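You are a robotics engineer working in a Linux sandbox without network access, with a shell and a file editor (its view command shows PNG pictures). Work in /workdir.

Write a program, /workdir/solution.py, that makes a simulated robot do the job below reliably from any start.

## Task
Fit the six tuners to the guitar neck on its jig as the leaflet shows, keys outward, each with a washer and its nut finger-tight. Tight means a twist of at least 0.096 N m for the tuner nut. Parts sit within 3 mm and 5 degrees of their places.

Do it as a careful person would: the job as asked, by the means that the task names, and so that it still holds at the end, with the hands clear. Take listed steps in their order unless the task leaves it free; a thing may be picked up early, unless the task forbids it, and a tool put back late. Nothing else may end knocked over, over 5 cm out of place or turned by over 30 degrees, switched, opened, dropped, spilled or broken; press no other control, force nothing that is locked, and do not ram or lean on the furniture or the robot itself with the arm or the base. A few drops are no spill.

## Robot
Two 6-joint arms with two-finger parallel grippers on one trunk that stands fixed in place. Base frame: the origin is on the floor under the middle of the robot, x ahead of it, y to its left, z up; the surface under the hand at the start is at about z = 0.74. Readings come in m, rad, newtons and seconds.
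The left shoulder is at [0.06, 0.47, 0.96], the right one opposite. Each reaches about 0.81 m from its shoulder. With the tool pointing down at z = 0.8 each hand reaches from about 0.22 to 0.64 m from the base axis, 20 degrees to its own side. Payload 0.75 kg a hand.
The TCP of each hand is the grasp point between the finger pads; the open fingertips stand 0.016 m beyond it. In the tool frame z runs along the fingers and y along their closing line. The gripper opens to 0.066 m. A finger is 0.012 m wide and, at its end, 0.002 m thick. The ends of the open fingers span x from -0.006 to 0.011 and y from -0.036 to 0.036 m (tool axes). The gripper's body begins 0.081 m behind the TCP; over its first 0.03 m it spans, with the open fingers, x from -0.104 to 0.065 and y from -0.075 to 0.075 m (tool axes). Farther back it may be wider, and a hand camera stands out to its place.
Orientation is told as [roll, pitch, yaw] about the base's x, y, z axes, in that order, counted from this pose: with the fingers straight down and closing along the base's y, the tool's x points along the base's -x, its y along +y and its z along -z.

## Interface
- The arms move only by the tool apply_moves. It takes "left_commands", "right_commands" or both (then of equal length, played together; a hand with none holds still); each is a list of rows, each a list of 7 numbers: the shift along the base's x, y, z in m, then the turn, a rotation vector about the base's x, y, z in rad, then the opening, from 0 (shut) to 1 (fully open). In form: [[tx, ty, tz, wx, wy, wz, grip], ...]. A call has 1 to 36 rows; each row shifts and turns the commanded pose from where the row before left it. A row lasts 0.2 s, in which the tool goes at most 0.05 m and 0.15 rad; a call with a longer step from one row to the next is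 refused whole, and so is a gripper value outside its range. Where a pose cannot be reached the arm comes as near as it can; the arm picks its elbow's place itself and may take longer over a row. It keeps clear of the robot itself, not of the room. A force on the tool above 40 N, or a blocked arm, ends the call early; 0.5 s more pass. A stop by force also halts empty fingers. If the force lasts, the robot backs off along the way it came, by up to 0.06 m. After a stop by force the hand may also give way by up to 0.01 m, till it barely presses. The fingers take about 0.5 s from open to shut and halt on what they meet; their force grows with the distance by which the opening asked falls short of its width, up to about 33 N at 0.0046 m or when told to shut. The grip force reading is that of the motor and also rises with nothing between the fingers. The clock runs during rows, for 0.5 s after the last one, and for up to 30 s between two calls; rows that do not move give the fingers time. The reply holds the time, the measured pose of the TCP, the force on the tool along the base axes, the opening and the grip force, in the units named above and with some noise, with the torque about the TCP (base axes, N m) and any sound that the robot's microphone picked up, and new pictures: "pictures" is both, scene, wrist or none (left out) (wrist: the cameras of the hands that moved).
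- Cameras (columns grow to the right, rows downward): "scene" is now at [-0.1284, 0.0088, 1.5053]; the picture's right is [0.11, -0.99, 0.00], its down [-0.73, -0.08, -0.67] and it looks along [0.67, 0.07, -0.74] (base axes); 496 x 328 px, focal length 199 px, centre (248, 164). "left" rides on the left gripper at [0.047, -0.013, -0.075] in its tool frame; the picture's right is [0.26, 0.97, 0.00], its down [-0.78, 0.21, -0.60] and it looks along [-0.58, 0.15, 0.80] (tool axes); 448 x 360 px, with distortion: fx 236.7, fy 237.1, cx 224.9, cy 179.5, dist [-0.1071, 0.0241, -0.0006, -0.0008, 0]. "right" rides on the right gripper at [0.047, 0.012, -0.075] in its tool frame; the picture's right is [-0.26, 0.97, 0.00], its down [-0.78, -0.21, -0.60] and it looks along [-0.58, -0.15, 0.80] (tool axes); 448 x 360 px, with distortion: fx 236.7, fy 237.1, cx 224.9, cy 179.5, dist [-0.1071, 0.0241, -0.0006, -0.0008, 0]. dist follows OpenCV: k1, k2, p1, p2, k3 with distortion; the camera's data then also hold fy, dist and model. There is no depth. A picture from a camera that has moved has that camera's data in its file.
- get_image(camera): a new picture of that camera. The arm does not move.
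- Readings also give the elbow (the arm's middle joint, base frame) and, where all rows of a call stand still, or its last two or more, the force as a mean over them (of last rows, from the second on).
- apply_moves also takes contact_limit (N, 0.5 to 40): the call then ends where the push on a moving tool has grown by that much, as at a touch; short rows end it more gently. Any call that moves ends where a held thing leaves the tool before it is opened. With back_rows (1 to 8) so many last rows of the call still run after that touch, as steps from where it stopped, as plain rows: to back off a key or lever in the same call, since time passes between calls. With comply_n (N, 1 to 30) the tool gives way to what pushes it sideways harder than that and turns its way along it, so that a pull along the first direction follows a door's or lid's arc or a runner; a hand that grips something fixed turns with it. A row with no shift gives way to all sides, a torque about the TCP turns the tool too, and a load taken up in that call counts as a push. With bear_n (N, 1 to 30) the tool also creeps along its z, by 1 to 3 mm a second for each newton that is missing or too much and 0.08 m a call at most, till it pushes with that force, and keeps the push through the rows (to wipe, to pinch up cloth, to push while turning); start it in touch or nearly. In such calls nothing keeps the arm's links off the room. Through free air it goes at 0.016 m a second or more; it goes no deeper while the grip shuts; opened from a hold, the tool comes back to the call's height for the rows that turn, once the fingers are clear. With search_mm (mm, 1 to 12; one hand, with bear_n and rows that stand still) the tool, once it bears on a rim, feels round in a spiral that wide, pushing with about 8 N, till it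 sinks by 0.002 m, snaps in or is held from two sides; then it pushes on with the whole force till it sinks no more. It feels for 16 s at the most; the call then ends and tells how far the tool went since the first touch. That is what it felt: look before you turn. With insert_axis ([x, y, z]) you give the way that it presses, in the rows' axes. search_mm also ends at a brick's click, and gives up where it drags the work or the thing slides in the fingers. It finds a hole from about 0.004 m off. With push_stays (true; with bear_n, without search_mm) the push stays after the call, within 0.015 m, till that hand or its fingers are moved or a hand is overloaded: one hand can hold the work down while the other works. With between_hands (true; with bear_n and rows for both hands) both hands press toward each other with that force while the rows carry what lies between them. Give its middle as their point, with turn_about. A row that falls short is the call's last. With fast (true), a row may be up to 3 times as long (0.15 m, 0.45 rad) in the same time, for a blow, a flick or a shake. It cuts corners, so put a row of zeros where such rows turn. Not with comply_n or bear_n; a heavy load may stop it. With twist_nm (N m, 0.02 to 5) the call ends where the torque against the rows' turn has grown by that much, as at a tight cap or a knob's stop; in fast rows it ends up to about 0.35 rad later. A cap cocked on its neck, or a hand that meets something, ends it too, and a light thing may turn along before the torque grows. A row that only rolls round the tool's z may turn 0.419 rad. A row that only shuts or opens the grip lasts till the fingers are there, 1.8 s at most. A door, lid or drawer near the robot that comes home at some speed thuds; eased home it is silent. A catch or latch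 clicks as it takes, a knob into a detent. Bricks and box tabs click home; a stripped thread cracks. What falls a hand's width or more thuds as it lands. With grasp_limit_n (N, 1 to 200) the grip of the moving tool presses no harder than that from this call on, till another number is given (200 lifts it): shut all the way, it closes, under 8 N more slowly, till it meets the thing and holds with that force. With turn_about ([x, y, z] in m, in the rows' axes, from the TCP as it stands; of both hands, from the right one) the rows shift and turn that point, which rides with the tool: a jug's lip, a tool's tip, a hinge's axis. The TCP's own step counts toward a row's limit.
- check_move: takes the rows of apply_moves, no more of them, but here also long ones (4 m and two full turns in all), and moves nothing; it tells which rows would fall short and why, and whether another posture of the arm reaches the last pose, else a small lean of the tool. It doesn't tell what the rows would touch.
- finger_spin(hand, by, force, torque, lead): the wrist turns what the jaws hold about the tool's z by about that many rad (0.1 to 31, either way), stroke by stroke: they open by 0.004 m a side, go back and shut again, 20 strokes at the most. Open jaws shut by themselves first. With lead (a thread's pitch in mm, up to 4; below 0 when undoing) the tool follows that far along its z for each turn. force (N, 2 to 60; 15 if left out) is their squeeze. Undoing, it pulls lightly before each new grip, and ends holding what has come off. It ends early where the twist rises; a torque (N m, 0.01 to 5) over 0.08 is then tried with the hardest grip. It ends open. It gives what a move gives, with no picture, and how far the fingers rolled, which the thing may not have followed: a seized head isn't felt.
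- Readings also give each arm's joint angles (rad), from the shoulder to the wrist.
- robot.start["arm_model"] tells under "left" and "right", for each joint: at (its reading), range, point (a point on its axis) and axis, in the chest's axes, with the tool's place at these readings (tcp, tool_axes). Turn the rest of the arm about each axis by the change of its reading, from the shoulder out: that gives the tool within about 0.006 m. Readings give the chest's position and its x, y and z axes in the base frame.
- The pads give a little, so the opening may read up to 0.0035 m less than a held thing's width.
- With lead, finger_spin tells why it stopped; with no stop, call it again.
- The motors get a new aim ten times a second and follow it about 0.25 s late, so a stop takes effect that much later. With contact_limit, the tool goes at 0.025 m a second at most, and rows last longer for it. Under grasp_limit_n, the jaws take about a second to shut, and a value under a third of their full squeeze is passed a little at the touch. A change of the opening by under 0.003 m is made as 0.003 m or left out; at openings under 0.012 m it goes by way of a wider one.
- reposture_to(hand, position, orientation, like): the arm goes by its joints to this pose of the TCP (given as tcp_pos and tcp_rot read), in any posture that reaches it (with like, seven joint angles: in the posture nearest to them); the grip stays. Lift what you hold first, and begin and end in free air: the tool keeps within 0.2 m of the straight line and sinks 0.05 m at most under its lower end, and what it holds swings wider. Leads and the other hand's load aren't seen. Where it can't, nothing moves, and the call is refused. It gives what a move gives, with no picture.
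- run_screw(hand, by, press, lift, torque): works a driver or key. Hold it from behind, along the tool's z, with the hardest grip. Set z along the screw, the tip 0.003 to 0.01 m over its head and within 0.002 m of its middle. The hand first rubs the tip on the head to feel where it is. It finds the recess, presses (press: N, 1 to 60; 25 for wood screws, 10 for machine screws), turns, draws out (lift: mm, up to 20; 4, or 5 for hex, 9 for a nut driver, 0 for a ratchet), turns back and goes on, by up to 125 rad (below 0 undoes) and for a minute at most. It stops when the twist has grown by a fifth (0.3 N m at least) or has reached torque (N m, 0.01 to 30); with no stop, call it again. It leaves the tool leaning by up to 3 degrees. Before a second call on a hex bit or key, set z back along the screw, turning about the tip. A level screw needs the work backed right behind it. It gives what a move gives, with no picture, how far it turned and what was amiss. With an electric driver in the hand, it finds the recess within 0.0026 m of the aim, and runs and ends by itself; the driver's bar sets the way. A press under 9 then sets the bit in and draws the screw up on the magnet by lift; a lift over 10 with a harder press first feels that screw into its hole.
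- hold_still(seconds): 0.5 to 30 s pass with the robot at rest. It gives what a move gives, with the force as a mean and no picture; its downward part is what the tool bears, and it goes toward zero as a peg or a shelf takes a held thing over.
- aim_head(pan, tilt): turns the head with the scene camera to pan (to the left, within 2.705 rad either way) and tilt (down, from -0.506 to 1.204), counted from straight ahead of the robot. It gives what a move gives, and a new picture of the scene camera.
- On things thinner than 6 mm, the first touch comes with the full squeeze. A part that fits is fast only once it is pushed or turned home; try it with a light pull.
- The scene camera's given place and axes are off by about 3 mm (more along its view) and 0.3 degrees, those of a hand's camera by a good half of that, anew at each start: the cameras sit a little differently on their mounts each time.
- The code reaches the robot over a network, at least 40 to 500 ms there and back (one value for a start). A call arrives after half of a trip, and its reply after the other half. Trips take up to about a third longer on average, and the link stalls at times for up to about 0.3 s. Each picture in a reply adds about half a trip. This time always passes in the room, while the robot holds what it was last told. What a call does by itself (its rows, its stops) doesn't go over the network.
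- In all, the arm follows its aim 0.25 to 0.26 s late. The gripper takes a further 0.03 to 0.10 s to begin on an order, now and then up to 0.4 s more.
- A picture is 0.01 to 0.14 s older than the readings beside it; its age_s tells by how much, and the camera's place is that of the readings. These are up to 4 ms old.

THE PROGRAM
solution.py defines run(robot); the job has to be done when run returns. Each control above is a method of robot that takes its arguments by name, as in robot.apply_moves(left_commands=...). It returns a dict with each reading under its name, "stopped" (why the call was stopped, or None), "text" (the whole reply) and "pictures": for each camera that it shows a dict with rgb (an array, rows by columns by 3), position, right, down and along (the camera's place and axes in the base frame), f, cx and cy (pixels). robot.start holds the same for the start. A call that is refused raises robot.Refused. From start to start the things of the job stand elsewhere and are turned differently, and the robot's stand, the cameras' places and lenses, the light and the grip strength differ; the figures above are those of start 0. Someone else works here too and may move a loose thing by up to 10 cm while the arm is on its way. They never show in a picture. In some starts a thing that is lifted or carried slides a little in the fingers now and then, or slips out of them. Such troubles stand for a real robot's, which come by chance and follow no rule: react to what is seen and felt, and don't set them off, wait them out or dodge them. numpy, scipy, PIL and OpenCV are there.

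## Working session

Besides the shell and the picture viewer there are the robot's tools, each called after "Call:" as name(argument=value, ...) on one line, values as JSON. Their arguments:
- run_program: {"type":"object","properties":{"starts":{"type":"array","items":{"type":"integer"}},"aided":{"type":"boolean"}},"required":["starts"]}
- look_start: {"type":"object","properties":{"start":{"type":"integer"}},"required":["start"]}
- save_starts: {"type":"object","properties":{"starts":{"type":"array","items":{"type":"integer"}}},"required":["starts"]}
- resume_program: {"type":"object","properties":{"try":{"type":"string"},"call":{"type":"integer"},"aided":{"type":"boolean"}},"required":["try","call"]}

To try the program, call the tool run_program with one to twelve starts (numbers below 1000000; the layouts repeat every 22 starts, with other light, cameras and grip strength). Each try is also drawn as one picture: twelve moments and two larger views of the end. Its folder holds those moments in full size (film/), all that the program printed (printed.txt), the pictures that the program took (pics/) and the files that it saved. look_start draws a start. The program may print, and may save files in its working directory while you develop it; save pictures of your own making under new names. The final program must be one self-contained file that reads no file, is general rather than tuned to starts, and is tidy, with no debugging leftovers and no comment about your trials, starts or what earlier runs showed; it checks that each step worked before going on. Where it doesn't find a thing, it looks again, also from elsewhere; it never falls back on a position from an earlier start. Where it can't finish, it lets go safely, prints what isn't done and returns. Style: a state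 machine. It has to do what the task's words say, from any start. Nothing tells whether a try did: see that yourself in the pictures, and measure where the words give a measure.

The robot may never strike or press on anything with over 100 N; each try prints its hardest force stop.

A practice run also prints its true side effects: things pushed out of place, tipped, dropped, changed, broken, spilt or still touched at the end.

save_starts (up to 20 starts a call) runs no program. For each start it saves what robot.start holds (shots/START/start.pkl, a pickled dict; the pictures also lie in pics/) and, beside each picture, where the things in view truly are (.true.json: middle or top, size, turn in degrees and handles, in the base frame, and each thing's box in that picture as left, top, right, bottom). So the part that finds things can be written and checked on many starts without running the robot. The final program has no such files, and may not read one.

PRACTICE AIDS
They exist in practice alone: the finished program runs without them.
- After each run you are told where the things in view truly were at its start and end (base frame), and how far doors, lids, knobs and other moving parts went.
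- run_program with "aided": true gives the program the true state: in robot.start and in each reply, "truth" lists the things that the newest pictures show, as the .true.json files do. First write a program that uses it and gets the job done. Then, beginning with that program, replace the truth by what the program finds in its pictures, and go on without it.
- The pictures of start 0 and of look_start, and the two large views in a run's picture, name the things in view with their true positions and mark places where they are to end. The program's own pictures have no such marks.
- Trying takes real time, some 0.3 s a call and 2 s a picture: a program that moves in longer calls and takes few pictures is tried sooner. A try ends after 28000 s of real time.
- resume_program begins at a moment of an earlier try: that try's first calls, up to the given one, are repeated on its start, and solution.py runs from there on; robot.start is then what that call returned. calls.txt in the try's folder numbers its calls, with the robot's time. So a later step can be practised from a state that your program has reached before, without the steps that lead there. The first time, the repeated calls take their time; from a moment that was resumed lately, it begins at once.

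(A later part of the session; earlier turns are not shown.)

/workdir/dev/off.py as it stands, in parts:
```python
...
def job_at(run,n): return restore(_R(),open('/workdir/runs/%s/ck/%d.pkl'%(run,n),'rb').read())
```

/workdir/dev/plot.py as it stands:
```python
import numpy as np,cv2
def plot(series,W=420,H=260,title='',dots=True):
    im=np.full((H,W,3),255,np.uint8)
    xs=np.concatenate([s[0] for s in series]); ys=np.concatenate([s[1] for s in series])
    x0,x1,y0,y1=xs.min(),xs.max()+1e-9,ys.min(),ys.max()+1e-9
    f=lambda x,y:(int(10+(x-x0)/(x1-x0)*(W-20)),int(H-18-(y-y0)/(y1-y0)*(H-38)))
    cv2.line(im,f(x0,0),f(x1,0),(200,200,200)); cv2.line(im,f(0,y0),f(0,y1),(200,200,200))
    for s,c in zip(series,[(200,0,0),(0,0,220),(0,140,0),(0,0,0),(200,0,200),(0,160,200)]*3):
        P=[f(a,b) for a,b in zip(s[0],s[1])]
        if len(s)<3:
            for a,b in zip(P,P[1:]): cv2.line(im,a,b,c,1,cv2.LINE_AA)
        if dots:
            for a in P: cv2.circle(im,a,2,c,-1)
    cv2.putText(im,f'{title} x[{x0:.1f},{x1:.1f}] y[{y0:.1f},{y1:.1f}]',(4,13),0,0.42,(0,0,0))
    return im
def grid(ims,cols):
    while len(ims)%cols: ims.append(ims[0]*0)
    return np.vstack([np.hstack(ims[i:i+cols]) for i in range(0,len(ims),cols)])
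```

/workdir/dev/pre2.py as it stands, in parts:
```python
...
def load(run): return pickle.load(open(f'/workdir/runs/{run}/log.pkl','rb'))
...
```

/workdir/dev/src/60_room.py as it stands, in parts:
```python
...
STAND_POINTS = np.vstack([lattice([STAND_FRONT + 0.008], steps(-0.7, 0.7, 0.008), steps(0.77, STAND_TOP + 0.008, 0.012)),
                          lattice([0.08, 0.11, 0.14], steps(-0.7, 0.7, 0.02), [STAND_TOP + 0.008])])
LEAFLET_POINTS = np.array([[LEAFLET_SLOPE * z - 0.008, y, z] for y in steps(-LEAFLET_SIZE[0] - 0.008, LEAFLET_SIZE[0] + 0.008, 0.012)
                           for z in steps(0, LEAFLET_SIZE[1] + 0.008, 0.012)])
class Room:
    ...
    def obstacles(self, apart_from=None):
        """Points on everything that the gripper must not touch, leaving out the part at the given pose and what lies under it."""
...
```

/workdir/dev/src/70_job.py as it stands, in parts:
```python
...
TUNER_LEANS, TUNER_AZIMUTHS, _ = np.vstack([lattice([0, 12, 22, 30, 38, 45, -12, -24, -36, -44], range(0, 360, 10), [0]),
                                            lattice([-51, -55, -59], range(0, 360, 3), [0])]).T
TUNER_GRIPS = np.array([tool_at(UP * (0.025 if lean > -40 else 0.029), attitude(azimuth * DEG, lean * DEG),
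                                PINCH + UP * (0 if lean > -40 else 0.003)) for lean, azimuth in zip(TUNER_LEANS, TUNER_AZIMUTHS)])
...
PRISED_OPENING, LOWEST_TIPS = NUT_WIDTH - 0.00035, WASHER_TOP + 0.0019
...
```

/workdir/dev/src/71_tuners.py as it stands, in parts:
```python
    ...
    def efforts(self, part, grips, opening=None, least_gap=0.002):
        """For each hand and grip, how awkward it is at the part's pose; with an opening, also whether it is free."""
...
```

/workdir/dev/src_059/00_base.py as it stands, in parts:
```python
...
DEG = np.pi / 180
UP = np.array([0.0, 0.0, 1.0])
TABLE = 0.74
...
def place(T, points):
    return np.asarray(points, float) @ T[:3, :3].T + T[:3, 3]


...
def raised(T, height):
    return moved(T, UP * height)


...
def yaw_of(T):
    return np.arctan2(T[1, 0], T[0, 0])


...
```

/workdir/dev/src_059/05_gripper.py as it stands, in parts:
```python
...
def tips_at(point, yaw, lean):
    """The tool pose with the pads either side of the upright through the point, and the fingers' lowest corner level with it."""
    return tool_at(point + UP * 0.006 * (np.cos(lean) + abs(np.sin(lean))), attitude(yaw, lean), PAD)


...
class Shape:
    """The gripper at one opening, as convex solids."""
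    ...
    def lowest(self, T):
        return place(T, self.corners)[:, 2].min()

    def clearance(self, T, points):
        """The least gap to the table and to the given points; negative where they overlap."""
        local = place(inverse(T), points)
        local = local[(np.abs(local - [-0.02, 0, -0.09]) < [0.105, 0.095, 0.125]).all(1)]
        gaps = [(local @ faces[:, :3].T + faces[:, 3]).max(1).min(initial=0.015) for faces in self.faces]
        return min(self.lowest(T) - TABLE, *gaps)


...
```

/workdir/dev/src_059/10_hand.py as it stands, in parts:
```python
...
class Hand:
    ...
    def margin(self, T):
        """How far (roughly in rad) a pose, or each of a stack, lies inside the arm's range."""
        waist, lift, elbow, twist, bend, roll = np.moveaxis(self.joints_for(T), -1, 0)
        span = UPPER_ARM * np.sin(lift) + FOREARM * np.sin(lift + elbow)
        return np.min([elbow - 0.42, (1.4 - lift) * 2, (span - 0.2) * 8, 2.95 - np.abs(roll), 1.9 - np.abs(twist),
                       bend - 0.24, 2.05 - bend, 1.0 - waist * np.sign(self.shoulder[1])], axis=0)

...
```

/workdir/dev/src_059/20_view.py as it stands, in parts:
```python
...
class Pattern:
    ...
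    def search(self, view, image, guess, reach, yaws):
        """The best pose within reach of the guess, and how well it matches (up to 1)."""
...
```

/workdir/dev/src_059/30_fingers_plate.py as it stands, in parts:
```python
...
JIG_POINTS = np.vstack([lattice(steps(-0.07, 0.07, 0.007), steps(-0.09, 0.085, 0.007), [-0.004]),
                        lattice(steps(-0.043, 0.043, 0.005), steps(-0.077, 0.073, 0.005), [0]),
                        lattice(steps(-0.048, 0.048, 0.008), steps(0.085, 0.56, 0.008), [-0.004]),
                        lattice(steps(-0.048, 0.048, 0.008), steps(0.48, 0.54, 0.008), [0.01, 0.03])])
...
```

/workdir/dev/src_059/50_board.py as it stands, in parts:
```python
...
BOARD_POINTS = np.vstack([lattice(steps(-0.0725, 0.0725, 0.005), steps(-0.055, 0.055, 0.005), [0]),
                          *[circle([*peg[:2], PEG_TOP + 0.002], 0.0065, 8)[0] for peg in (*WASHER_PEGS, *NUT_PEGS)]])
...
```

```bash
cd /workdir && grep -n "^plan\|^strokes\|^nut \|^== search\|^== leave" runs/059_start79/out.txt | cut -c1-170 | tail -62; cat dev/off.py; cat dev/pre2.py | head -60
```

```text
11:== search_tuners [32]
14:plan left [450.85 129.17] lean 22 az 130 cost 1.62 seat 0 spot None
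28:plan right [ 439.51 -338.17] lean 38 az 240 cost 2.74 seat 2 spot None
40:plan right [ 442.1  -334.89] lean 38 az 210 cost 2.94 seat 2 spot None
54:plan left [634.91 154.89] lean -24 az 190 cost 2.57 seat 1 spot None
68:plan right [347.29 -93.02] lean 30 az 240 cost 2.28 seat 4 spot None
71:== search_tuners [187]
76:plan right [410.35 -73.43] lean 30 az 240 cost 2.23 seat 4 spot None
90:plan right [ 368.38 -143.55] lean 30 az 70 cost 2.74 seat 3 spot None
104:plan right [ 659.95 -309.93] lean -24 az 190 cost 3.95 seat 5 spot None
169:plan washer 5 right [ 543.84 -131.1 ] lean 22 yaws -121 240 cost 2.05 peg 
190:plan washer 3 right [ 566.17 -172.99] lean 30 yaws -105 240 cost 2.34 peg 
211:plan washer 4 right [ 532.34 -163.71] lean 30 yaws -105 240 cost 2.69 peg 
232:plan washer 1 right [ 597.42 -181.08] lean -36 yaws 75 60 cost 4.17 peg 
253:plan washer 2 right [ 573.88 -139.26] lean -41 yaws 75 60 cost 4.85 peg 
274:plan washer 0 right [ 605.07 -147.84] lean 22 yaws -135 180 cost 2.90 peg [360.    -4.17]
282:plan washer 0 left [360.74  -2.23] lean 30 yaws 165 120 cost 2.13 flat 
303:plan nut 5 right [ 522.15 -196.34] lean 22 yaws -134 240 cost 1.63 peg 
316:strokes right lean -28.0 from 10.0 span 70.0 cost 1.41 0.03
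319:nut 58 0.84 [-0.03 -0.06 40.63] -24 expected 40.2 [([0.518, -0.022, 0.789], 0)]
474:== leave_nut [1012]
477:nut 60 0.9 [ 0.11 -0.23 34.36] -27 expected 34.1 [([0.518, -0.022, 0.783], 0)]
488:== leave_nut [1026]
491:nut 58 0.87 [-0.07 -0.07 34.33] -16 expected 34.0 [([0.518, -0.022, 0.783], 0)]
502:== leave_nut [1039]
505:nut 53 0.79 [-0.22 -0.15 34.49] 30 expected 33.8 [([0.518, -0.022, 0.783], 0)]
512:== leave_nut [1049]
515:nut 60 0.9 [-0.1  -0.06 34.33] 27 expected 33.8 [([0.518, -0.022, 0.783], 0)]
519:plan nut 3 right [ 585.65 -212.97] lean 30 yaws 165 240 cost 2.14 peg 
532:strokes left lean -28.0 from 280.0 span 70.0 cost 1.42 0.025
535:nut 60 0.91 [-0.54  0.77 41.31] 0 expected 40.2 [([0.518, 0.016, 0.789], 0)]
688:== leave_nut [1358]
691:nut 54 0.89 [-0.1  -0.07 34.32] 11 expected 34.1 [([0.518, 0.016, 0.783], 0)]
696:== leave_nut [1368]
699:nut 59 0.97 [-0.19 -0.07 34.47] 10 expected 34.0 [([0.518, 0.016, 0.783], 0)]
703:plan nut 4 right [ 552.71 -203.44] lean 30 yaws 165 240 cost 2.53 peg 
716:strokes right lean -39.0 from 5.0 span 70.0 cost 1.77 0.03
719:nut 55 0.83 [-0.36  0.16 40.44] -2 expected 40.2 [([0.567, -0.021, 0.789], 0)]
870:== leave_nut [1678]
873:nut 65 0.89 [-0.14 -0.35 34.28] 27 expected 34.1 [([0.568, -0.022, 0.783], 0)]
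880:== leave_nut [1687]
883:nut 62 0.85 [-0.05 -0.17 34.23] 10 expected 34.0 [([0.568, -0.022, 0.783], 0)]
887:plan nut 1 right [ 544.26 -238.88] lean -36 yaws -15 60 cost 3.76 peg 
900:strokes left lean -22.0 from 285.0 span 70.0 cost 1.29 0.03
903:nut 53 0.77 [ 0.04 -0.19 40.43] 1 expected 40.2 []
1057:== leave_nut [1925]
1060:nut 62 0.94 [-0.24  0.   34.46] 13 expected 34.1 []
1065:== leave_nut [1936]
1068:nut 57 0.97 [-0.11 -0.16 34.28] 10 expected 34.1 []
1072:plan nut 2 right [ 576.78 -245.36] lean -41 yaws -15 60 cost 4.43 peg 
# offline restore of a checkpoint
import glob,pickle,sys
exec(''.join(open(_f).read() for _f in sorted(glob.glob('/workdir/dev/src/*.py')))+open('/workdir/dev/devtail.py').read())
from plot import plot,grid
class _R:
    n=0; log=[]
def job_at(run,n): return restore(_R(),open('/workdir/runs/%s/ck/%d.pkl'%(run,n),'rb').read())
import glob,pickle,sys
exec(''.join(open(_f).read() for _f in sorted(glob.glob('/workdir/dev/src/*.py'))))
trace=print
from plot import plot,grid
np.set_printoptions(suppress=True,linewidth=200,precision=2)
def load(run): return pickle.load(open(f'/workdir/runs/{run}/log.pkl','rb'))
class _H: pass
def views(run,tag=None,hand=None):
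    L=load(run); out=[]
    for d in pickle.load(open(f'/workdir/runs/{run}/views.pkl','rb')):
        if (tag and d['tag']!=tag) or (hand and d['hand']!=hand): continue
        h=_H(); h.joints=d['joints']; h.opening=d['opening']; h.pose=d['tool']; h.mount=inverse(d['tool'])@d['pose']
        v=View(L[d['n']][2]['pictures'][d['hand']],h); v.n=d['n']; v.tag=d['tag']; v.hand=d['hand']; v.truth=L[d['n']][2].get('truth'); v.run=run; out.append(v)
    return out
def sv(name,im): cv2.imwrite('/workdir/v/'+name,np.clip(im,0,255).astype(np.uint8)[...,::-1])
def draw(v,sets,sc=2,crop=None,gamma=1.0,label=None):
    im=cv2.resize((255*(v.rgb/255)**gamma).astype(np.uint8),None,fx=sc,fy=sc,interpolation=cv2.INTER_CUBIC)
    for P,c in zip(sets,[(0,255,0),(0,255,255),(255,0,255),(255,255,0),(60,120,255)]*9):
        if len(P):
            for q in v.project(P): cv2.circle(im,tuple(np.clip(np.round((q+.5)*sc-.5),-9999,9999).astype(int)),1,c,-1)
    if crop is not None:
        c,r=crop; u=np.round((v.project(np.array(c))+.5)*sc).astype(int); r=int(r*sc); im=cv2.copyMakeBorder(im,2*r,2*r,2*r,2*r,0); u=np.clip(u,-r,[448*sc+r,360*sc+r]).astype(int); im=im[u[1]+r:u[1]+3*r,u[0]+r:u[0]+3*r]
    im=np.ascontiguousarray(im[::-1,::-1]); cv2.putText(im,str(label if label is not None else getattr(v,'n','')),(3,14),0,0.5,(255,255,0)); return im
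```

```bash
cd /workdir/dev && cat devtail.py | head -120; ls ../runs/059_start85/ck | tail -3; cat plot.py | head -30
```

```text
# ---- development only
import pickle, time, sys, os, traceback
np.set_printoptions(suppress=True, linewidth=200, precision=2, legacy='1.25')
CAP=[2600,25]
class Logged:
    def __init__(s, robot, base=0):
        s.r = robot; s.start = robot.start; s.Refused = robot.Refused; s.log = [('start', {}, robot.start)]; s.last=robot.start; s.base=base; s.stops=0
    @property
    def n(s): return s.base+len(s.log)-1
    def __getattr__(s, n):
        if n.startswith('__'): raise AttributeError(n)
        def f(**k):
            if len(s.log)>CAP[0] or s.stops>CAP[1]: raise KeyboardInterrupt('cap')
            o = getattr(s.r, n)(**k); s.log.append((n, k, o))
            if 'time' in o: s.last=o
            if o.get('stopped') and 'torque' not in o['stopped']: s.stops+=1
            if o.get('stopped'): print('   [%d] %s stopped: %s' % (s.n, n, o['stopped'][:130]))
            extra=[l[:170] for l in o.get('text','').split('\n') if any(w in l for w in ('sound','heard','click','thud','crack','left the','out of reach'))]
            if extra: print('   [%d]' % s.n, extra)
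            return o
        return f
    def save(s, n='log.pkl'): pickle.dump(s.log, open(n, 'wb'))
VIEWS=[]
trace=print
_look=Hand.look
def look(self):
    v=_look(self); v.n=len(self.robot.log)-1
    VIEWS.append(dict(n=v.n,hand=self.name,pose=v.pose,tool=v.tool,joints=v.joints,opening=v.opening,tag=TAG[0])); return v
Hand.look=look
TAG=[None]
class _P(pickle.Pickler):
    def persistent_id(s,o):
        if isinstance(o,Logged): return 'robot'
class _U(pickle.Unpickler):
    def persistent_load(s,i): return s.robot
    def find_class(s,m,n):
        return globals()[n] if n in globals() and isinstance(globals()[n],type) and globals()[n].__module__==Job.__module__ else super().find_class(m,n)
def plain(o):
    if isinstance(o,Logged): return ('@robot',)
    if isinstance(o,Counter): return ('@counter',dict(o))
    if isinstance(o,Hand): return ('@hand',o.name)
    if isinstance(o,Kind): return ('@ring',o.name)
    if type(o) in (list,tuple): return type(o)(plain(x) for x in o)
    if type(o) is dict: return {k:plain(x) for k,x in o.items()}
    if type(o).__module__==Job.__module__: return ('@obj',type(o).__name__,plain(vars(o)))
    return o
def unplain(o,job):
    if type(o) is tuple and o and isinstance(o[0],str):
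        if o[0]=='@robot': return job.robot
        if o[0]=='@counter': return Counter(o[1])
        if o[0]=='@ring': return WASHER if o[1]=='washer' else NUT
        if o[0]=='@hand': return job.H[o[1]]
        if o[0]=='@obj': x=globals()[o[1]].__new__(globals()[o[1]]); vars(x).update(unplain(o[2],job)); return x
    if type(o) in (list,tuple): return type(o)(unplain(x,job) for x in o)
    if type(o) is dict: return {k:unplain(x,job) for k,x in o.items()}
    return o
def checkpoint(job,name):
    os.makedirs('ck',exist_ok=True)
    hands={h.name:plain({k:v for k,v in vars(h).items() if k!='reply'}) for h in job.hands}
    pickle.dump((name,hands,plain({k:v for k,v in vars(job).items() if k not in ('H','trouble')})),open('ck/%d.pkl'%job.robot.n,'wb'))
def restore(robot,blob):
    name,hands,state=pickle.loads(blob); job=Job.__new__(Job); job.robot=robot; job.H={h:Hand.__new__(Hand) for h in hands}
    for h in hands: vars(job.H[h]).update(unplain(hands[h],job))
    job.trouble=None; vars(job).update(unplain(state,job)); room=job.room
    vars(room).setdefault('tuners_checked',True); vars(job).setdefault('stroke_opening',0.03); vars(job).setdefault('failed_strays',[])
    if not hasattr(room,'rings'):
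        room.rings=[Ring(k,k.pegs[i]) for k in (WASHER,NUT) for i in room.full_pegs[k.name]]; room.set_board(room.board)
    if isinstance(getattr(job,'ring',None),Ring):
        job.ring=next((r for r in room.rings if r.pose is not None and np.allclose(r.pose,job.ring.pose)),job.ring)
    return job,name
RESUMES=[]
STOP_AT=None
def truths(robot,name):
    for e in robot.log[::-1]:
        if e[2].get('truth'): return [t for t in e[2]['truth'] if t['name']==name]
    return []
def truth_near(robot,kind,T,r=0.015):
    return [(t['centre'],t['tilt']) for t in truths(robot,'fibre washer' if kind is WASHER else 'tuner nut') if norm(t['centre'][:2]-T[:2,3])<r]
def dev(f):
    def run(robot):
        def off(r):
            hs=pickle.loads(r[1])[1]
            return sum(abs(hs[h]['joints'][k]-robot.start[h+'_joint angles'][j]) for h in hs for k,j in ((1,1),(2,3)))
        RESUME=min(RESUMES,key=off) if len(RESUMES)>1 else RESUMES[0] if RESUMES else None
        robot=Logged(robot,RESUME[0] if RESUME else 0)
        out=sys.stdout; sys.stdout=open('out.txt','w',buffering=1)
        try:
            if RESUME: job,name=restore(robot,RESUME[1])
            else: job,name=Job(robot),'find_things'
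            f(job,name)
        except BaseException:
            traceback.print_exc(file=sys.stdout)
        finally: robot.save(); pickle.dump(VIEWS,open('views.pkl','wb'))
    return run
def drive(job,name,until=None):
    state=getattr(job,name)
    while state and state.__name__!=until:
        TAG[0]=state.__name__; checkpoint(job,state.__name__); print('== %s [%d]'%(state.__name__,job.robot.n))
        state=job.step(state)
    if state: checkpoint(job,state.__name__); print('== %s [%d] (held)'%(state.__name__,job.robot.n))
86.pkl
91.pkl
95.pkl
import numpy as np,cv2
def plot(series,W=420,H=260,title='',dots=True):
    im=np.full((H,W,3),255,np.uint8)
    xs=np.concatenate([s[0] for s in series]); ys=np.concatenate([s[1] for s in series])
    x0,x1,y0,y1=xs.min(),xs.max()+1e-9,ys.min(),ys.max()+1e-9
    f=lambda x,y:(int(10+(x-x0)/(x1-x0)*(W-20)),int(H-18-(y-y0)/(y1-y0)*(H-38)))
    cv2.line(im,f(x0,0),f(x1,0),(200,200,200)); cv2.line(im,f(0,y0),f(0,y1),(200,200,200))
    for s,c in zip(series,[(200,0,0),(0,0,220),(0,140,0),(0,0,0),(200,0,200),(0,160,200)]*3):
        P=[f(a,b) for a,b in zip(s[0],s[1])]
        if len(s)<3:
            for a,b in zip(P,P[1:]): cv2.line(im,a,b,c,1,cv2.LINE_AA)
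        if dots:
            for a in P: cv2.circle(im,a,2,c,-1)
    cv2.putText(im,f'{title} x[{x0:.1f},{x1:.1f}] y[{y0:.1f},{y1:.1f}]',(4,13),0,0.42,(0,0,0))
    return im
def grid(ims,cols):
    while len(ims)%cols: ims.append(ims[0]*0)
    return np.vstack([np.hstack(ims[i:i+cols]) for i in range(0,len(ims),cols)])
```

```bash
cd /workdir && cat dev/src/40_tuner.py | head -110; ls runs/059_start85/ runs/059_start85/film | head -40
```

```text
# ---------------------------------------------------------------- the tuners
# A tuner's frame stands at the foot of its post, with the key along +x.

PINCH = np.array([0.003, 0, 0.008])
BODY, BODY_TOP = rectangle(-0.0096, 0.0096, -0.0106, 0.0106), 0.0114
BUSH_RADIUS, BUSH_TOP, POST_RADIUS, POST_TOP = 0.0049, 0.033, 0.0028, 0.0433
KEY_MIDDLE, KEY_TOP = 0.0307, 0.011
KEY = np.array([[KEY_MIDDLE + 0.0083 * np.sign(c) * abs(c) ** 0.725, 0.01055 * np.sign(s) * abs(s) ** 0.725]
                for c, s in circle((0, 0, 0), 1, 28)[0][:, :2]])
TUNER_BASE_POINTS = np.vstack([lattice(steps(-0.01, 0.01, 0.004), steps(-0.011, 0.011, 0.004), [0.012]),
                               lattice(steps(0.022, 0.039, 0.004), steps(-0.0105, 0.0105, 0.004), [KEY_TOP])])
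TUNER_POINTS = np.vstack([TUNER_BASE_POINTS, cylinder(BUSH_RADIUS, 0.018, 0.024), cylinder(BUSH_RADIUS, 0.028, BUSH_TOP),
                          cylinder(POST_RADIUS, 0.038, POST_TOP)])
TUNER_SOLIDS = [prism(BODY, 0, BODY_TOP), cylinder(BUSH_RADIUS, BODY_TOP, BUSH_TOP), cylinder(POST_RADIUS, BUSH_TOP, POST_TOP),
                cylinder(0.002, 0.0096, 0.0225)[:, ::-1] + UP * 0.008, prism(KEY, 0.005, KEY_TOP)]


def resting(R):
    """The pose of a tuner that has these axes and rests on the origin."""
    return frame(R, -np.r_[R[:2] @ [0.01, 0, 0.015], (np.vstack(TUNER_SOLIDS) @ R[2]).min()])


TUNER_RESTS = [resting(np.eye(3))] + [resting(rot(np.array(axis) * angle * DEG))
                                      for axis in ((1, 0, 0), (-1, 0, 0), (0, -1, 0)) for angle in (90, 105)]


def in_sight(view, T, points, solids, margin=1):
    """Which of the points lie clear of the solids' outlines in the picture."""
    cover = sum(view.silhouette(place(T, solid), margin) for solid in solids).astype(np.float32)
    return sample(cover, view.project(place(T, points))) < 0.01


def tuner_outline(view, T):
    points, tangents, normals = polygon(KEY, KEY_TOP, 1, 0.25)
    wall = facing(view, T, points, normals)
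    parts = [((points, tangents, normals), ~wall, 1.0), ((points, tangents, normals), wall, 0.3),
             (polygon(BODY, BODY_TOP, 0.0015), True, 0.6)]
    solids = [cylinder(BUSH_RADIUS, BODY_TOP, BUSH_TOP), cylinder(POST_RADIUS, BUSH_TOP, POST_TOP),
              prism(rectangle(0.01, 0.0225, -0.002, 0.002), 0.007, 0.011)]
    edges = []
    for (points, tangents, normals), chosen, weight in parts:
        keep = chosen & in_sight(view, T, points, solids)
        edges.append(Edges(view.blue, points[keep], tangents[keep], -normals[keep], 10, weight))
    return edges


def flanks(view, T, centre, radius, low, high):
    """The two lines along which the camera's rays graze an upright cylinder."""
    aside = np.cross(UP, unit((place(inverse(T), view.eye) - centre) * [1, 1, 0]))
    axis = centre + steps(low, high, 0.0007)[:, None] * UP
    return joined([(axis + side * radius, np.tile(UP, (len(axis), 1)), np.tile(side, (len(axis), 1))) for side in (aside, -aside)])


def post_edges(view, T, foot=np.zeros(3)):
    return joined([circle(foot + UP * POST_TOP, POST_RADIUS - 0.0004, 20), flanks(view, T, foot, POST_RADIUS, 0.036, POST_TOP - MM)])


def posts_outline(view, T):
    return [Edges(view.rgb, *joined([post_edges(view, T, seat - UP * POCKET_DEPTH) for seat in SEATS]), 14)]


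def whole_tuner_outline(view, T):
    return tuner_outline(view, T) + [Edges(view.rgb, *post_edges(view, T), 14, 0.6)]


def find_post(view, T, reach):
    """Where near its place the picture best shows the end of a tuner's post, an evenly coloured disc with a clear rim.

    Gives the level shift from that place, and how good the likeness is.
    """
    step, half = 0.25 * MM, (0.0035 + reach,) * 2
    plan = np.dstack([view.plan(channel, raised(T, POST_TOP), half, step) for channel in cv2.split(np.sqrt(view.rgb))])
    slopes = np.stack(np.gradient(np.nan_to_num(plan), axis=(0, 1)), -1)
    grid = np.moveaxis(np.mgrid[-14:15, -14:15], 0, -1) * step

    def mean(values, weights):
        return cv2.matchTemplate(values.astype(np.float32), (weights / weights.sum()).astype(np.float32), cv2.TM_CCORR)

    rough = mean(norm(norm(slopes, 3), 2), norm(grid, 2) < 1.7 * MM)
    rim = [mean(norm(slopes @ way, 2), np.exp(-0.5 * (norm(grid - way * 2.55 * MM, 2) / step) ** 2))
           for way in circle((0, 0, 0), 1, 16)[0][:, :2]]
    likeness = np.log(np.add(rim, 0.05)).mean(0) - np.log(rough + 0.08)
    shift = np.unravel_index(likeness.argmax(), likeness.shape) - (np.array(likeness.shape) - 1) / 2
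    return T[:3, :2] @ shift * step, float(likeness.max())


def sits_flat(view, seat):
    """Whether the tuner stands upright in its pocket rather than with an edge on the rim."""
    fit = Fit(view, whole_tuner_outline, seat, spread(0.5, 0.3, 0.5, 1), (3, 2, 1.5, 1.5))
    trace("sits", fit.count, round(fit.share, 2), (fit.pose[:3, 3] - seat[:3, 3]) * 1e3, round(find_post(view, seat, MM)[1], 2), find_post(view, seat, 0.011)[0] * 1e3, round(find_post(view, seat, 0.011)[1], 2))
    return fit.share > 0.45 and find_post(view, seat, MM)[1] > 0.25


def find_tuners(view):
    """Fits of the upright tuners that a hand picture shows well."""
    step, half = 0.0015, 0.3
    below = flat([*view.eye[:2], TABLE + KEY_TOP])
    plan = view.plan(view.blue, below, (half, half), step)
    light = np.log(np.nan_to_num(plan, nan=np.nanmedian(plan)) + 8).astype(np.float32)
    round_spot = cv2.getStructuringElement(cv2.MORPH_ELLIPSE, (9, 9))
    solid = cv2.morphologyEx(light, cv2.MORPH_OPEN, round_spot)
    raised_spots = cv2.morphologyEx(solid, cv2.MORPH_TOPHAT, cv2.getStructuringElement(cv2.MORPH_ELLIPSE, (19, 19)))
    _, _, stats, centres = cv2.connectedComponentsWithStats((raised_spots > 0.35).astype(np.uint8))
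    probes = np.array([[x, y, BODY_TOP] for x in (-0.007, 0, 0.007) for y in (-0.008, 0.008)]
                      + [[x, 0, KEY_TOP] for x in (0.013, 0.016, 0.019)])
    gaps = np.array([[x, y, KEY_TOP] for x in (0.014, 0.018) for y in (-0.009, -0.006, 0.006, 0.009)])
    fits = []
    for area, centre in zip(stats[1:, 4] * step ** 2, centres[1:]):
        key = place(below, [*(centre[::-1] * step - half), -KEY_TOP])
        if not 1.5e-4 < area < 6e-4 or norm(key[:2] - view.eye[:2]) > 1.6 * (view.eye[2] - TABLE):
runs/059_start85/:
calls.txt
ck
film
film.png
log.pkl
out.txt
pics
printed.txt
solution.py
views.pkl

runs/059_start85/film:
00_0s.png
01_25s.png
02_55s.png
03_83s.png
04_122s.png
05_154s.png
06_192s.png
07_247s.png
08_312s.png
09_390s.png
10_480s.png
11_585s.png
```

```bash
cd /workdir/dev && cat > t1.py <<'E'
exec(open('off.py').read())
job,name=job_at('059_start85',367)
room=job.room
print(name,[ (T[:2,3].round(3),round(yaw_of(T)/DEG)) for T in room.loose_tuners], room.board[:3,3], yaw_of(room.board)/DEG, room.neck[:3,3], room.plate[:3,3], room.leaflet[:3,3], yaw_of(room.leaflet)/DEG)
T=room.loose_tuners[0]
e=job.efforts(T,TUNER_GRIPS)
shape,ob=Shape(0.032),room.obstacles(apart_from=T)
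for h in (0,1):
  for k in np.flatnonzero(np.isfinite(e[h])):
    P=T@TUNER_GRIPS[k]
    names={'stand':STAND_POINTS,'jig':place(room.plate,JIG_POINTS),'leaf':place(room.leaflet,LEAFLET_POINTS),'board':place(room.board,BOARD_POINTS)}
    if TUNER_AZIMUTHS[k]%9==0 or TUNER_LEANS[k]>-50: print(h,TUNER_LEANS[k],TUNER_AZIMUTHS[k],round(e[h,k],2),round((shape.lowest(P)-TABLE)*1e3,1),{n:round(shape.clearance(P,p)*1e3,1) for n,p in names.items()})
print(job.right.shoulder,job.left.shoulder)
E
python3 t1.py
```

```text
recover [(array([ 0.69, -0.07]), -178)] [ 0.5  -0.2   0.75] -97.74494672273441 [0.3  0.07 0.76] [0.44 0.02 0.76] [0.58 0.17 0.74] 3.0
1 -51 207 2.39 21.4 {'stand': 15.0, 'jig': 15.0, 'leaf': -3.3, 'board': 15.0}
1 -55 198 2.5 21.3 {'stand': 15.0, 'jig': 15.0, 'leaf': -8.5, 'board': 15.0}
[ 0.06 -0.47  0.96] [0.06 0.47 0.96]
```

View /workdir/runs/059_start85/film/11_585s.png

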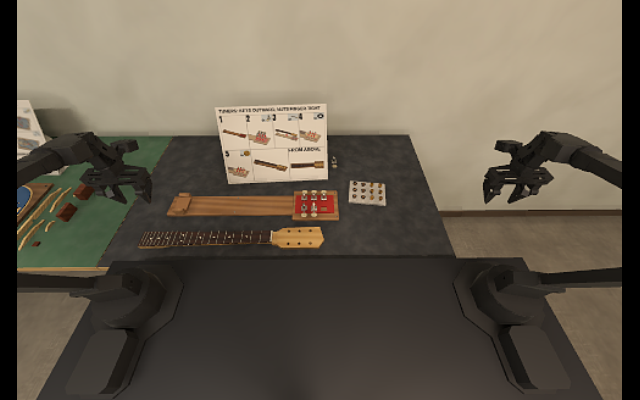

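```bash
cd /workdir/dev && ls ../shots | tr '\n' ' '; echo; cat > t2.py <<'E'
import pickle,glob,json,numpy as np,re
D={}
for f in glob.glob('/workdir/runs/05[0-9]_start*/out.txt')+glob.glob('/workdir/runs/04[0-9]_start*/out.txt'):
    s=int(re.search(r'start(\d+)',f).group(1))
    for l in open(f):
        if l.startswith('plate [') :
            D[s]=l.split(']')[0][7:].split()[:2]+[round(float(l.split(']')[1].split()[0]),1)]; break
for k in range(22): print(k,[(s,D[s]) for s in sorted(D) if s%22==k])
E
python3 t2.py; ls ../shots/0 ../shots/0/pics 2>/dev/null | head
```

```text
0 1 10 11 12 13 14 15 16 17 18 19 2 3 4 5 6 7 8 9 
0 [(0, ['550.16', '-87.52', -0.4]), (22, ['547.84', '-87.87', -0.2]), (44, ['548.49', '-86.49', -0.2]), (66, ['547.83', '-87.82', -0.3])]
1 [(1, ['488.47', '-29.71', 0.4]), (23, ['490.43', '-29.82', 0.4]), (45, ['487.93', '-29.33', 0.4])]
2 [(2, ['436.81', '114.49', -0.1]), (24, ['438.33', '115.15', -0.1]), (46, ['437.94', '114.49', 0.0])]
3 [(3, ['495.47', '-34.08', 0.0]), (25, ['494.75', '-33.67', -0.1]), (47, ['498.49', '-33.87', 0.0]), (69, ['497.51', '-34.54', -0.0])]
4 [(4, ['445.99', '-80.77', 0.3]), (48, ['450.46', '-81.63', 0.2]), (70, ['448.45', '-81.15', 0.2])]
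5 [(5, ['452.34', '-80.92', 0.7]), (27, ['451.53', '-80.94', 0.4])]
6 [(6, ['390.57', '117.13', 0.3]), (28, ['392.28', '116.87', 0.3])]
7 [(7, ['394.27', '-40.34', -0.3]), (51, ['394.73', '-40.82', -0.4]), (73, ['396.79', '-40.73', -0.4])]
8 [(8, ['440.73', '64.95', -0.2]), (52, ['442.31', '65.', 0.0]), (74, ['442.85', '65.91', -0.1])]
9 [(9, ['441.32', '-83.81', -0.2]), (31, ['439.68', '-83.69', -0.4])]
10 [(10, ['390.3', '115.61', 0.0]), (32, ['390.96', '116.2', -0.1])]
11 [(11, ['398.89', '-31.04', -0.0]), (55, ['401.08', '-30.97', -0.3]), (77, ['398.68', '-30.97', -0.3])]
12 [(12, ['451.01', '12.36', -0.4]), (34, ['451.58', '13.06', -0.6])]
13 [(13, ['545.42', '17.49', 0.3]), (35, ['542.52', '16.57', 0.1]), (79, ['544.96', '17.59', 0.3])]
14 [(14, ['445.9', '63.57', -0.2]), (58, ['446.17', '63.95', -0.1]), (80, ['445.96', '62.89', -0.2])]
15 [(15, ['493.07', '63.55', -0.3]), (37, ['490.46', '64.47', -0.4]), (81, ['493.27', '63.59', -0.4])]
16 [(16, ['492.65', '-29.33', 0.6]), (38, ['492.31', '-29.34', 0.6])]
17 [(17, ['397.65', '14.19', -0.3]), (61, ['398.33', '14.54', -0.4]), (83, ['399.78', '13.67', -0.2])]
18 [(18, ['392.38', '-39.32', -0.2]), (62, ['393.39', '-38.97', -0.4]), (84, ['394.29', '-38.55', -0.3])]
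19 [(19, ['440.24', '17.35', -0.4]), (63, ['441.1', '16.73', -0.5]), (85, ['442.4', '17.24', -0.3])]
20 []
21 []
../shots/0:
pics
start.pkl

../shots/0/pics:
000_left.json
000_left.png
000_left.true.json
000_right.json
000_right.png
```

```bash
cd /workdir/dev && cat > t3.py <<'E'
exec(open('off.py').read())
job,name=job_at('059_start79',2005)
room=job.room
print(name,job.seat,room.tight, room.board[:3,3], yaw_of(room.board)/DEG, room.plate[:3,3], yaw_of(room.plate)/DEG, room.leaflet[:3,3], yaw_of(room.leaflet)/DEG)
for k in (2,0):
  seat=room.seat(k); print(k,seat[:3,3])
  for op in (0.022,):
    shape,obstacles=Shape(op),room.obstacles(apart_from=seat)
    yaws=np.arange(0,360,5)*DEG
    for lean in np.array([22,12,0,-8,-15,-22,-28,-34,-39,-43,-47,-51])*DEG:
        poses=np.array([tips_at(place(seat,UP*LOWEST_TIPS),yaw,lean) for yaw in yaws])
        free=np.array([shape.clearance(T,obstacles)>0.002 for T in poses])
        lf=np.array([shape.clearance(T,place(room.leaflet,LEAFLET_POINTS))>0.002 for T in poses])
        for hand in job.hands:
            m=np.minimum(hand.margin(poses),hand.margin(raised(poses,0.025)))>0.01
            if m.any(): print('%4d %-5s'%(lean/DEG,hand.name),''.join('#' if a and b else 'L' if a and not c else 'o' if a else '.' for a,b,c in zip(m,free,lf)))
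E
python3 t3.py
```

```text
recover 2 [5, 3, 4, 1] [ 0.56 -0.19  0.75] -104.93001608485315 [0.54 0.02 0.76] 0.2685657967914252 [0.75 0.06 0.74] 11.0
2 [0.57 0.02 0.75]
 -28 left  .............................................................######.....
 -34 left  .........................................................########o#####.
 -39 left  ........................................................########ooo#####
 -39 right ....##oooo####..........................................................
 -43 left  #......................................................#######ooooo#####
 -43 right ...###ooooo#####........................................................
 -47 left  ##.....................................................#####ooo...o#####
 -47 right ..####ooooooo###........................................................
 -51 left  ##.....................................................ooooooo.....#####
 -51 right ..####oo...oooo##.......................................................
0 [0.57 0.06 0.75]
  22 left  ......................######...####.....................................
 -22 left  ............................................................##########..
 -28 left  #.......................................................################
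 -34 left  ###....................................................#################
 -39 left  ###...................................................##################
 -43 left  ####.................................................###########..######
 -47 left  ####.................................................#########.....#####
 -47 right ......ooooooo...........................................................
 -51 left  ####.................................................o#ooooooo.....#####
 -51 right .....#oooooooo..........................................................
```

```bash
cd /workdir/dev && cat > t4.py <<'E'
exec(open('off.py').read())
import json,re
for run in sorted(glob.glob('/workdir/runs/05[79]_start*')):
    r=run.split('/')[-1]
    cks=sorted(int(f.split('/')[-1][:-4]) for f in glob.glob(run+'/ck/*.pkl'))
    job,name=job_at(r,cks[3])
    s=int(r.split('start')[1])%22
    t=[x for x in json.load(open('/workdir/shots/%d/pics/000_scene.true.json'%s)) ]
    t=t if isinstance(t[0],dict) else json.load(open('/workdir/shots/%d/pics/000_scene.true.json'%s))['things']
    lf=[x for x in t if 'leaf' in x['name'] or 'sheet' in x['name'] or 'instr' in x['name']]
    L=job.room.leaflet
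    print(r,s,L[:2,3]*1e3,round(yaw_of(L)/DEG),[(x.get('centre'),x.get('yaw'),x.get('size')) for x in lf])
E
python3 t4.py 2>&1 | sort -k2,2n | cut -c1-200; grep -h "^plan\|^\[(" ../runs/057_start63/out.txt ../runs/058_start63/out.txt 2>/dev/null | head -12 | cut -c1-170; grep -n "def find_leaflet" -A28 src/30_fingers_plate.py
```

```text
057_start22 0 [705.78 104.98] -11 []
059_start66 0 [715.1 113.9] -13 []
057_start23 1 [620.84  75.78] 17 []
057_start24 2 [556.35 216.81] 11 [([0.648, 0.236, 0.873], -79.0, [0.42, 0.193, 0.265])]
057_start25 3 [620.46  76.32] 9 []
059_start69 3 [623.46  76.32] 9 []
059_start70 4 [599.91  71.42] 5 []
057_start27 5 [657.92 109.16] -1 []
057_start28 6 [519.5  308.61] 15 []
059_start73 7 [615.21 154.24] 5 []
059_start74 8 [555.29 261.07] 3 []
057_start31 9 [669.81  38.14] 5 []
057_start32 10 [562.92 342.82] -7 []
059_start77 11 [600.62 154.87] 5 []
057_start34 12 [685.92 174.21] 7 []
057_start35 13 [739.37  53.25] 11 []
059_start79 13 [750.37  60.25] 11 []
059_start80 14 [548.45 254.26] 7 []
057_start37 15 [681.61 286.15] -3 []
059_start81 15 [683.18 271.95] -3 []
057_start38 16 [686.57  57.42] -7 []
059_start83 17 [611.25 120.04] -1 []
059_start84 18 [502.9  114.55] 7 []
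059_start85 19 [575.56 173.18] 3 []
[(310.0, -219.0, 151), (686.0, -73.0, -178), (342.0, -304.0, 178), (254.0, -48.0, -124), (341.0, -113.0, 107), (401.0, -177.0, 92)]
plan left [253.57 -48.44] lean 12 az 170 cost 1.12 seat 0 spot None
plan right [ 342.36 -304.4 ] lean 30 az 250 cost 1.75 seat 0 spot None
plan right [ 308.87 -220.78] lean 30 az 250 cost 1.79 seat 0 spot None
plan right [ 341.19 -112.  ] lean -24 az 230 cost 1.25 seat 1 spot None
plan right [ 401.33 -175.53] lean 22 az 260 cost 1.24 seat 2 spot None
plan right [685.8  -73.26] lean -55 az 222 cost 3.05 seat 4 spot [ 390. -150.]
plan right [ 391.65 -148.79] lean 12 az 260 cost 0.83 seat 4 spot None
plan right [ 393.78 -150.05] lean 12 az 260 cost 0.83 seat 4 spot None
plan right [ 394.04 -150.39] lean 12 az 260 cost 0.83 seat 4 spot None
57:def find_leaflet(scene, plate):
58-    """The middle of the leaflet's lower edge, with x pointing to its back."""
59-    return LEAFLET_PATTERN.search(scene, scene.blue, level(moved(plate, [0.17, 0.2, 0]), TABLE), np.array([0.11, 0.2]),
60-                                  np.arange(-25, 26, 2))
61-
62-
63-def fit_mount(hand, views):
64-    """The camera's place on the hand, from where the fingers show in its pictures."""
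65-    view = views[0]
66-    view.rgb = np.sort([v.rgb for v in views], axis=0)[-2]
67-    view.hidden[:] = 0
68-    view.pose = hand.given_mount
69-    tries = [Fit(view, finger_outline, flat(shift), spread(6, 6, 0.15, 0.15), (12, 9, 6, 4, 2.5, 1.5))
70-             for shift in np.vstack([np.zeros(3), np.eye(3), -np.eye(3)]) * 0.003]
71-    fit = max(tries, key=lambda f: f.count)
72-    return inverse(fit.pose) @ hand.given_mount, fit.share
73-
74-
75-def calibrate(sightings, plate):
76-    """Solve for each arm's joint offsets and for the plate's pose.
77-
78-    sightings: for each hand a list of (joints, the plate's pose in the camera frame).
79-    """
80-    hands = list(sightings)
81-    mounts = [hand.mount for hand in hands]
82-    prior = np.r_[[0.008, 0.008, 2 * DEG], np.tile(np.r_[[0.03, 0.015, 0.015, 0.08, 0.04, 0.04], [0.002] * 3,
83-                                                         [0.3 * MM] * 3, [0.2 * DEG] * 3], len(hands))]
84-
85-    def apply(x):
```

```bash
cd /workdir/dev && cat > t5.py <<'E'
exec(open('off.py').read())
job,name=job_at('059_start79',2005)
room=job.room
seat=room.seat(2)
for op in (0.022,0.02):
    shape,obstacles=Shape(op),room.obstacles(apart_from=seat)
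    yaws=np.arange(270,365,5)*DEG
    for lean in np.array([-31,-34,-37,-39,-41,-43])*DEG:
        poses=np.array([tips_at(place(seat,UP*LOWEST_TIPS),yaw,lean) for yaw in yaws])
        c=np.array([shape.clearance(T,obstacles) for T in poses])
        hand=job.left
        m=np.minimum(hand.margin(poses),hand.margin(raised(poses,0.025)))
        print(op,round(lean/DEG),' '.join('%4.1f'%(a*1e3) if b>0.01 else '   .' for a,b in zip(c,m)))
E
python3 t5.py; cd ..; sed -n '/== plan_strokes/,$p' runs/059_start66/out.txt | grep -v "^==\|posts" | sed -n '1,110p' | cut -c1-130 | awk 'NR<8 || NR%6==0 || /RESIST|nut |strokes/' | head -60
```

```text
0.022 -31    .    .    .    .    . 10.1  9.1  7.7  6.5  5.0  3.4  2.2  2.4  4.5  6.4  8.1    .    .    .
0.022 -34    .    .    . 10.2  9.6  8.7  7.8  6.5  5.4  4.0  2.4  1.4  2.0  4.2  6.2  8.0  9.5    .    .
0.022 -37    .    .  9.1  8.7  8.1  7.3  6.4  5.4  4.2  2.9  1.4  0.5  1.7  3.9  6.0  7.8  9.5 10.9    .
0.022 -39    .    .  8.1  7.7  7.1  6.3  5.5  4.5  3.3  2.1  0.7  0.1  1.4  3.8  5.9  7.8  9.4 10.9    .
0.022 -41    .  8.8  7.1  6.6  6.0  5.3  4.5  3.6  2.5  1.3  0.0 -0.1  1.2  3.6  5.7  7.7  9.4 10.9 10.6
0.022 -43    .  8.2  6.3  5.5  5.0  4.3  3.5  2.6  1.6  0.5 -0.7 -0.8  1.0  3.4  5.6  7.6  8.4 10.4 10.5
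0.02 -31    .    .    .    .    . 10.1  9.1  7.7  6.5  5.0  3.4  2.3  3.2  5.3  7.2  8.9    .    .    .
0.02 -34    .    .    . 10.2  9.6  8.7  7.8  6.6  5.4  4.0  2.4  1.5  2.8  5.1  7.0  8.8 10.4    .    .
0.02 -37    .    .  9.1  8.7  8.1  7.3  6.4  5.4  4.2  2.9  1.4  1.2  2.5  4.8  6.8  8.7 10.3 11.8    .
0.02 -39    .    .  8.0  7.7  7.1  6.3  5.5  4.5  3.3  2.1  0.7  0.6  2.3  4.6  6.7  8.6 10.3 11.8    .
0.02 -41    .  8.2  7.0  6.6  6.0  5.3  4.5  3.6  2.5  1.3  0.0 -0.1  2.1  4.4  6.6  8.5  9.7 11.8 11.4
0.02 -43    .  7.9  6.2  5.5  5.0  4.3  3.5  2.6  1.6  0.5 -0.6 -0.4  1.8  4.2  6.5  8.4  8.4 10.4 11.3
strokes right lean 0.0 from 239.99999999999997 span 309.99999999999994 cost 0.51 0.03
nut 72 0.99 [-0.06 -0.15 40.51] -3 expected 40.2 [([0.518, -0.122, 0.789], 0)]
top 40.20 yaw 517 True 1 [ 0.96 -1.56 -2.35] op 13.7
     turned 277 [-0.44 -0.64 -1.14] op 13.3 0.2 [(0.788, 31.0)]  
top 39.43 yaw 540 True 2 [ 0.93 -1.31 -0.76] op 13.7
     turned 300 [0.41 0.12 0.14] op 13.3 0.16 [(0.787, 91.0)]  
top 38.60 yaw 540 True 1 [-0.69 -0.75 -2.12] op 13.7
     turned 301 [0.63 0.47 1.77] op 13.3 0.14 [(0.785, -90.0)]  
     turned 300 [ 0.26 -0.54  2.64] op 13.3 0.1 [(0.782, 91.0)]  
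     turned 89 [-0.38 -4.07  0.18] op 14.4 0.39 [(0.782, 75.0)] RESISTED 
nut 43 0.66 [-0.17 -0.16 33.28] 13 expected 32.5 [([0.518, -0.122, 0.781], 0)]
top 33.90 yaw 524 True 5 [-2.24 -1.24 -5.03] op 5.0
nut 49 0.77 [ 0.5  -0.05 33.87] 1 expected 33.9 [([0.518, -0.122, 0.781], 0)]
     turned 13 [ 1.21 -3.01  0.1 ] op 14.0 0.33 [(0.781, 74.0)] RESISTED trial
nut 50 0.77 [ 0.3   0.01 33.47] 13 expected 33.9 [([0.518, -0.122, 0.781], 0)]
plan nut 3 right [ 615.58 -349.25] lean -12 yaws -1 40 cost 1.06 peg 
  settled [ 0.05 -0.18 -0.71]
strokes right lean -14.999999999999998 from 335.0 span 129.99999999999997 cost 0.88 0.03
nut 66 0.93 [-0.09 -0.11 40.51] 0 expected 40.2 [([0.518, -0.084, 0.789], 0)]
top 39.85 yaw 455 True 1 [-1.41  1.   -0.41] op 13.7
top 38.86 yaw 456 True 1 [-1.16 -0.21 -1.21] op 13.7
top 37.86 yaw 456 True 1 [-1.78 -0.82 -1.1 ] op 13.7
top 36.85 yaw 454 True 2 [-0.9   0.85  0.74] op 13.7
top 35.85 yaw 455 True 1 [-0.98  0.02 -0.31] op 13.7
top 34.85 yaw 455 True 1 [-1.6  -1.22 -0.94] op 13.7
top 33.86 yaw 455 True 2 [ 0.47 -0.59  1.51] op 13.7
top 32.86 yaw 455 True 3 [-1.57  2.57  0.36] op 13.7
     turned 120 [ 2.08 -1.87  0.33] op 14.8 0.26 [(0.781, 92.0)] RESISTED 
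nut 47 0.72 [-0.11  0.09 33.32] 26 expected 32.5 [([0.518, -0.084, 0.781], 0)]
     turned 13 [0.8  0.95 2.96] op 14.0 0.27 [(0.781, 89.0)] RESISTED trial
nut 51 0.77 [-0.13 -0.06 33.25] 10 expected 33.9 [([0.518, -0.084, 0.781], 0)]
relocate 1.0 [-0.49  0.05 -1.52] -0.08626371393788952
plan nut 1 right [ 581.07 -348.6 ] lean 22 yaws 179 250 cost 1.60 peg 
in hand 32 0.67 [0.31 0.03 0.13] [-13.95   4.21   2.35] [([0.518, -0.046, 0.8], 1)]
strokes right lean -14.999999999999998 from 10.0 span 70.0 cost 1.59 0.03
nut 67 0.93 [ 0.04  0.07 40.92] -3 expected 40.2 [([0.518, -0.046, 0.789], 0)]
     turned 57 [ 0.25 -0.24  1.45] op 13.3 0.06 [(0.789, -80.0)]  
     turned 59 [ 0.27 -0.73 -0.62] op 13.3 0.13 [(0.788, 101.0)]  
```

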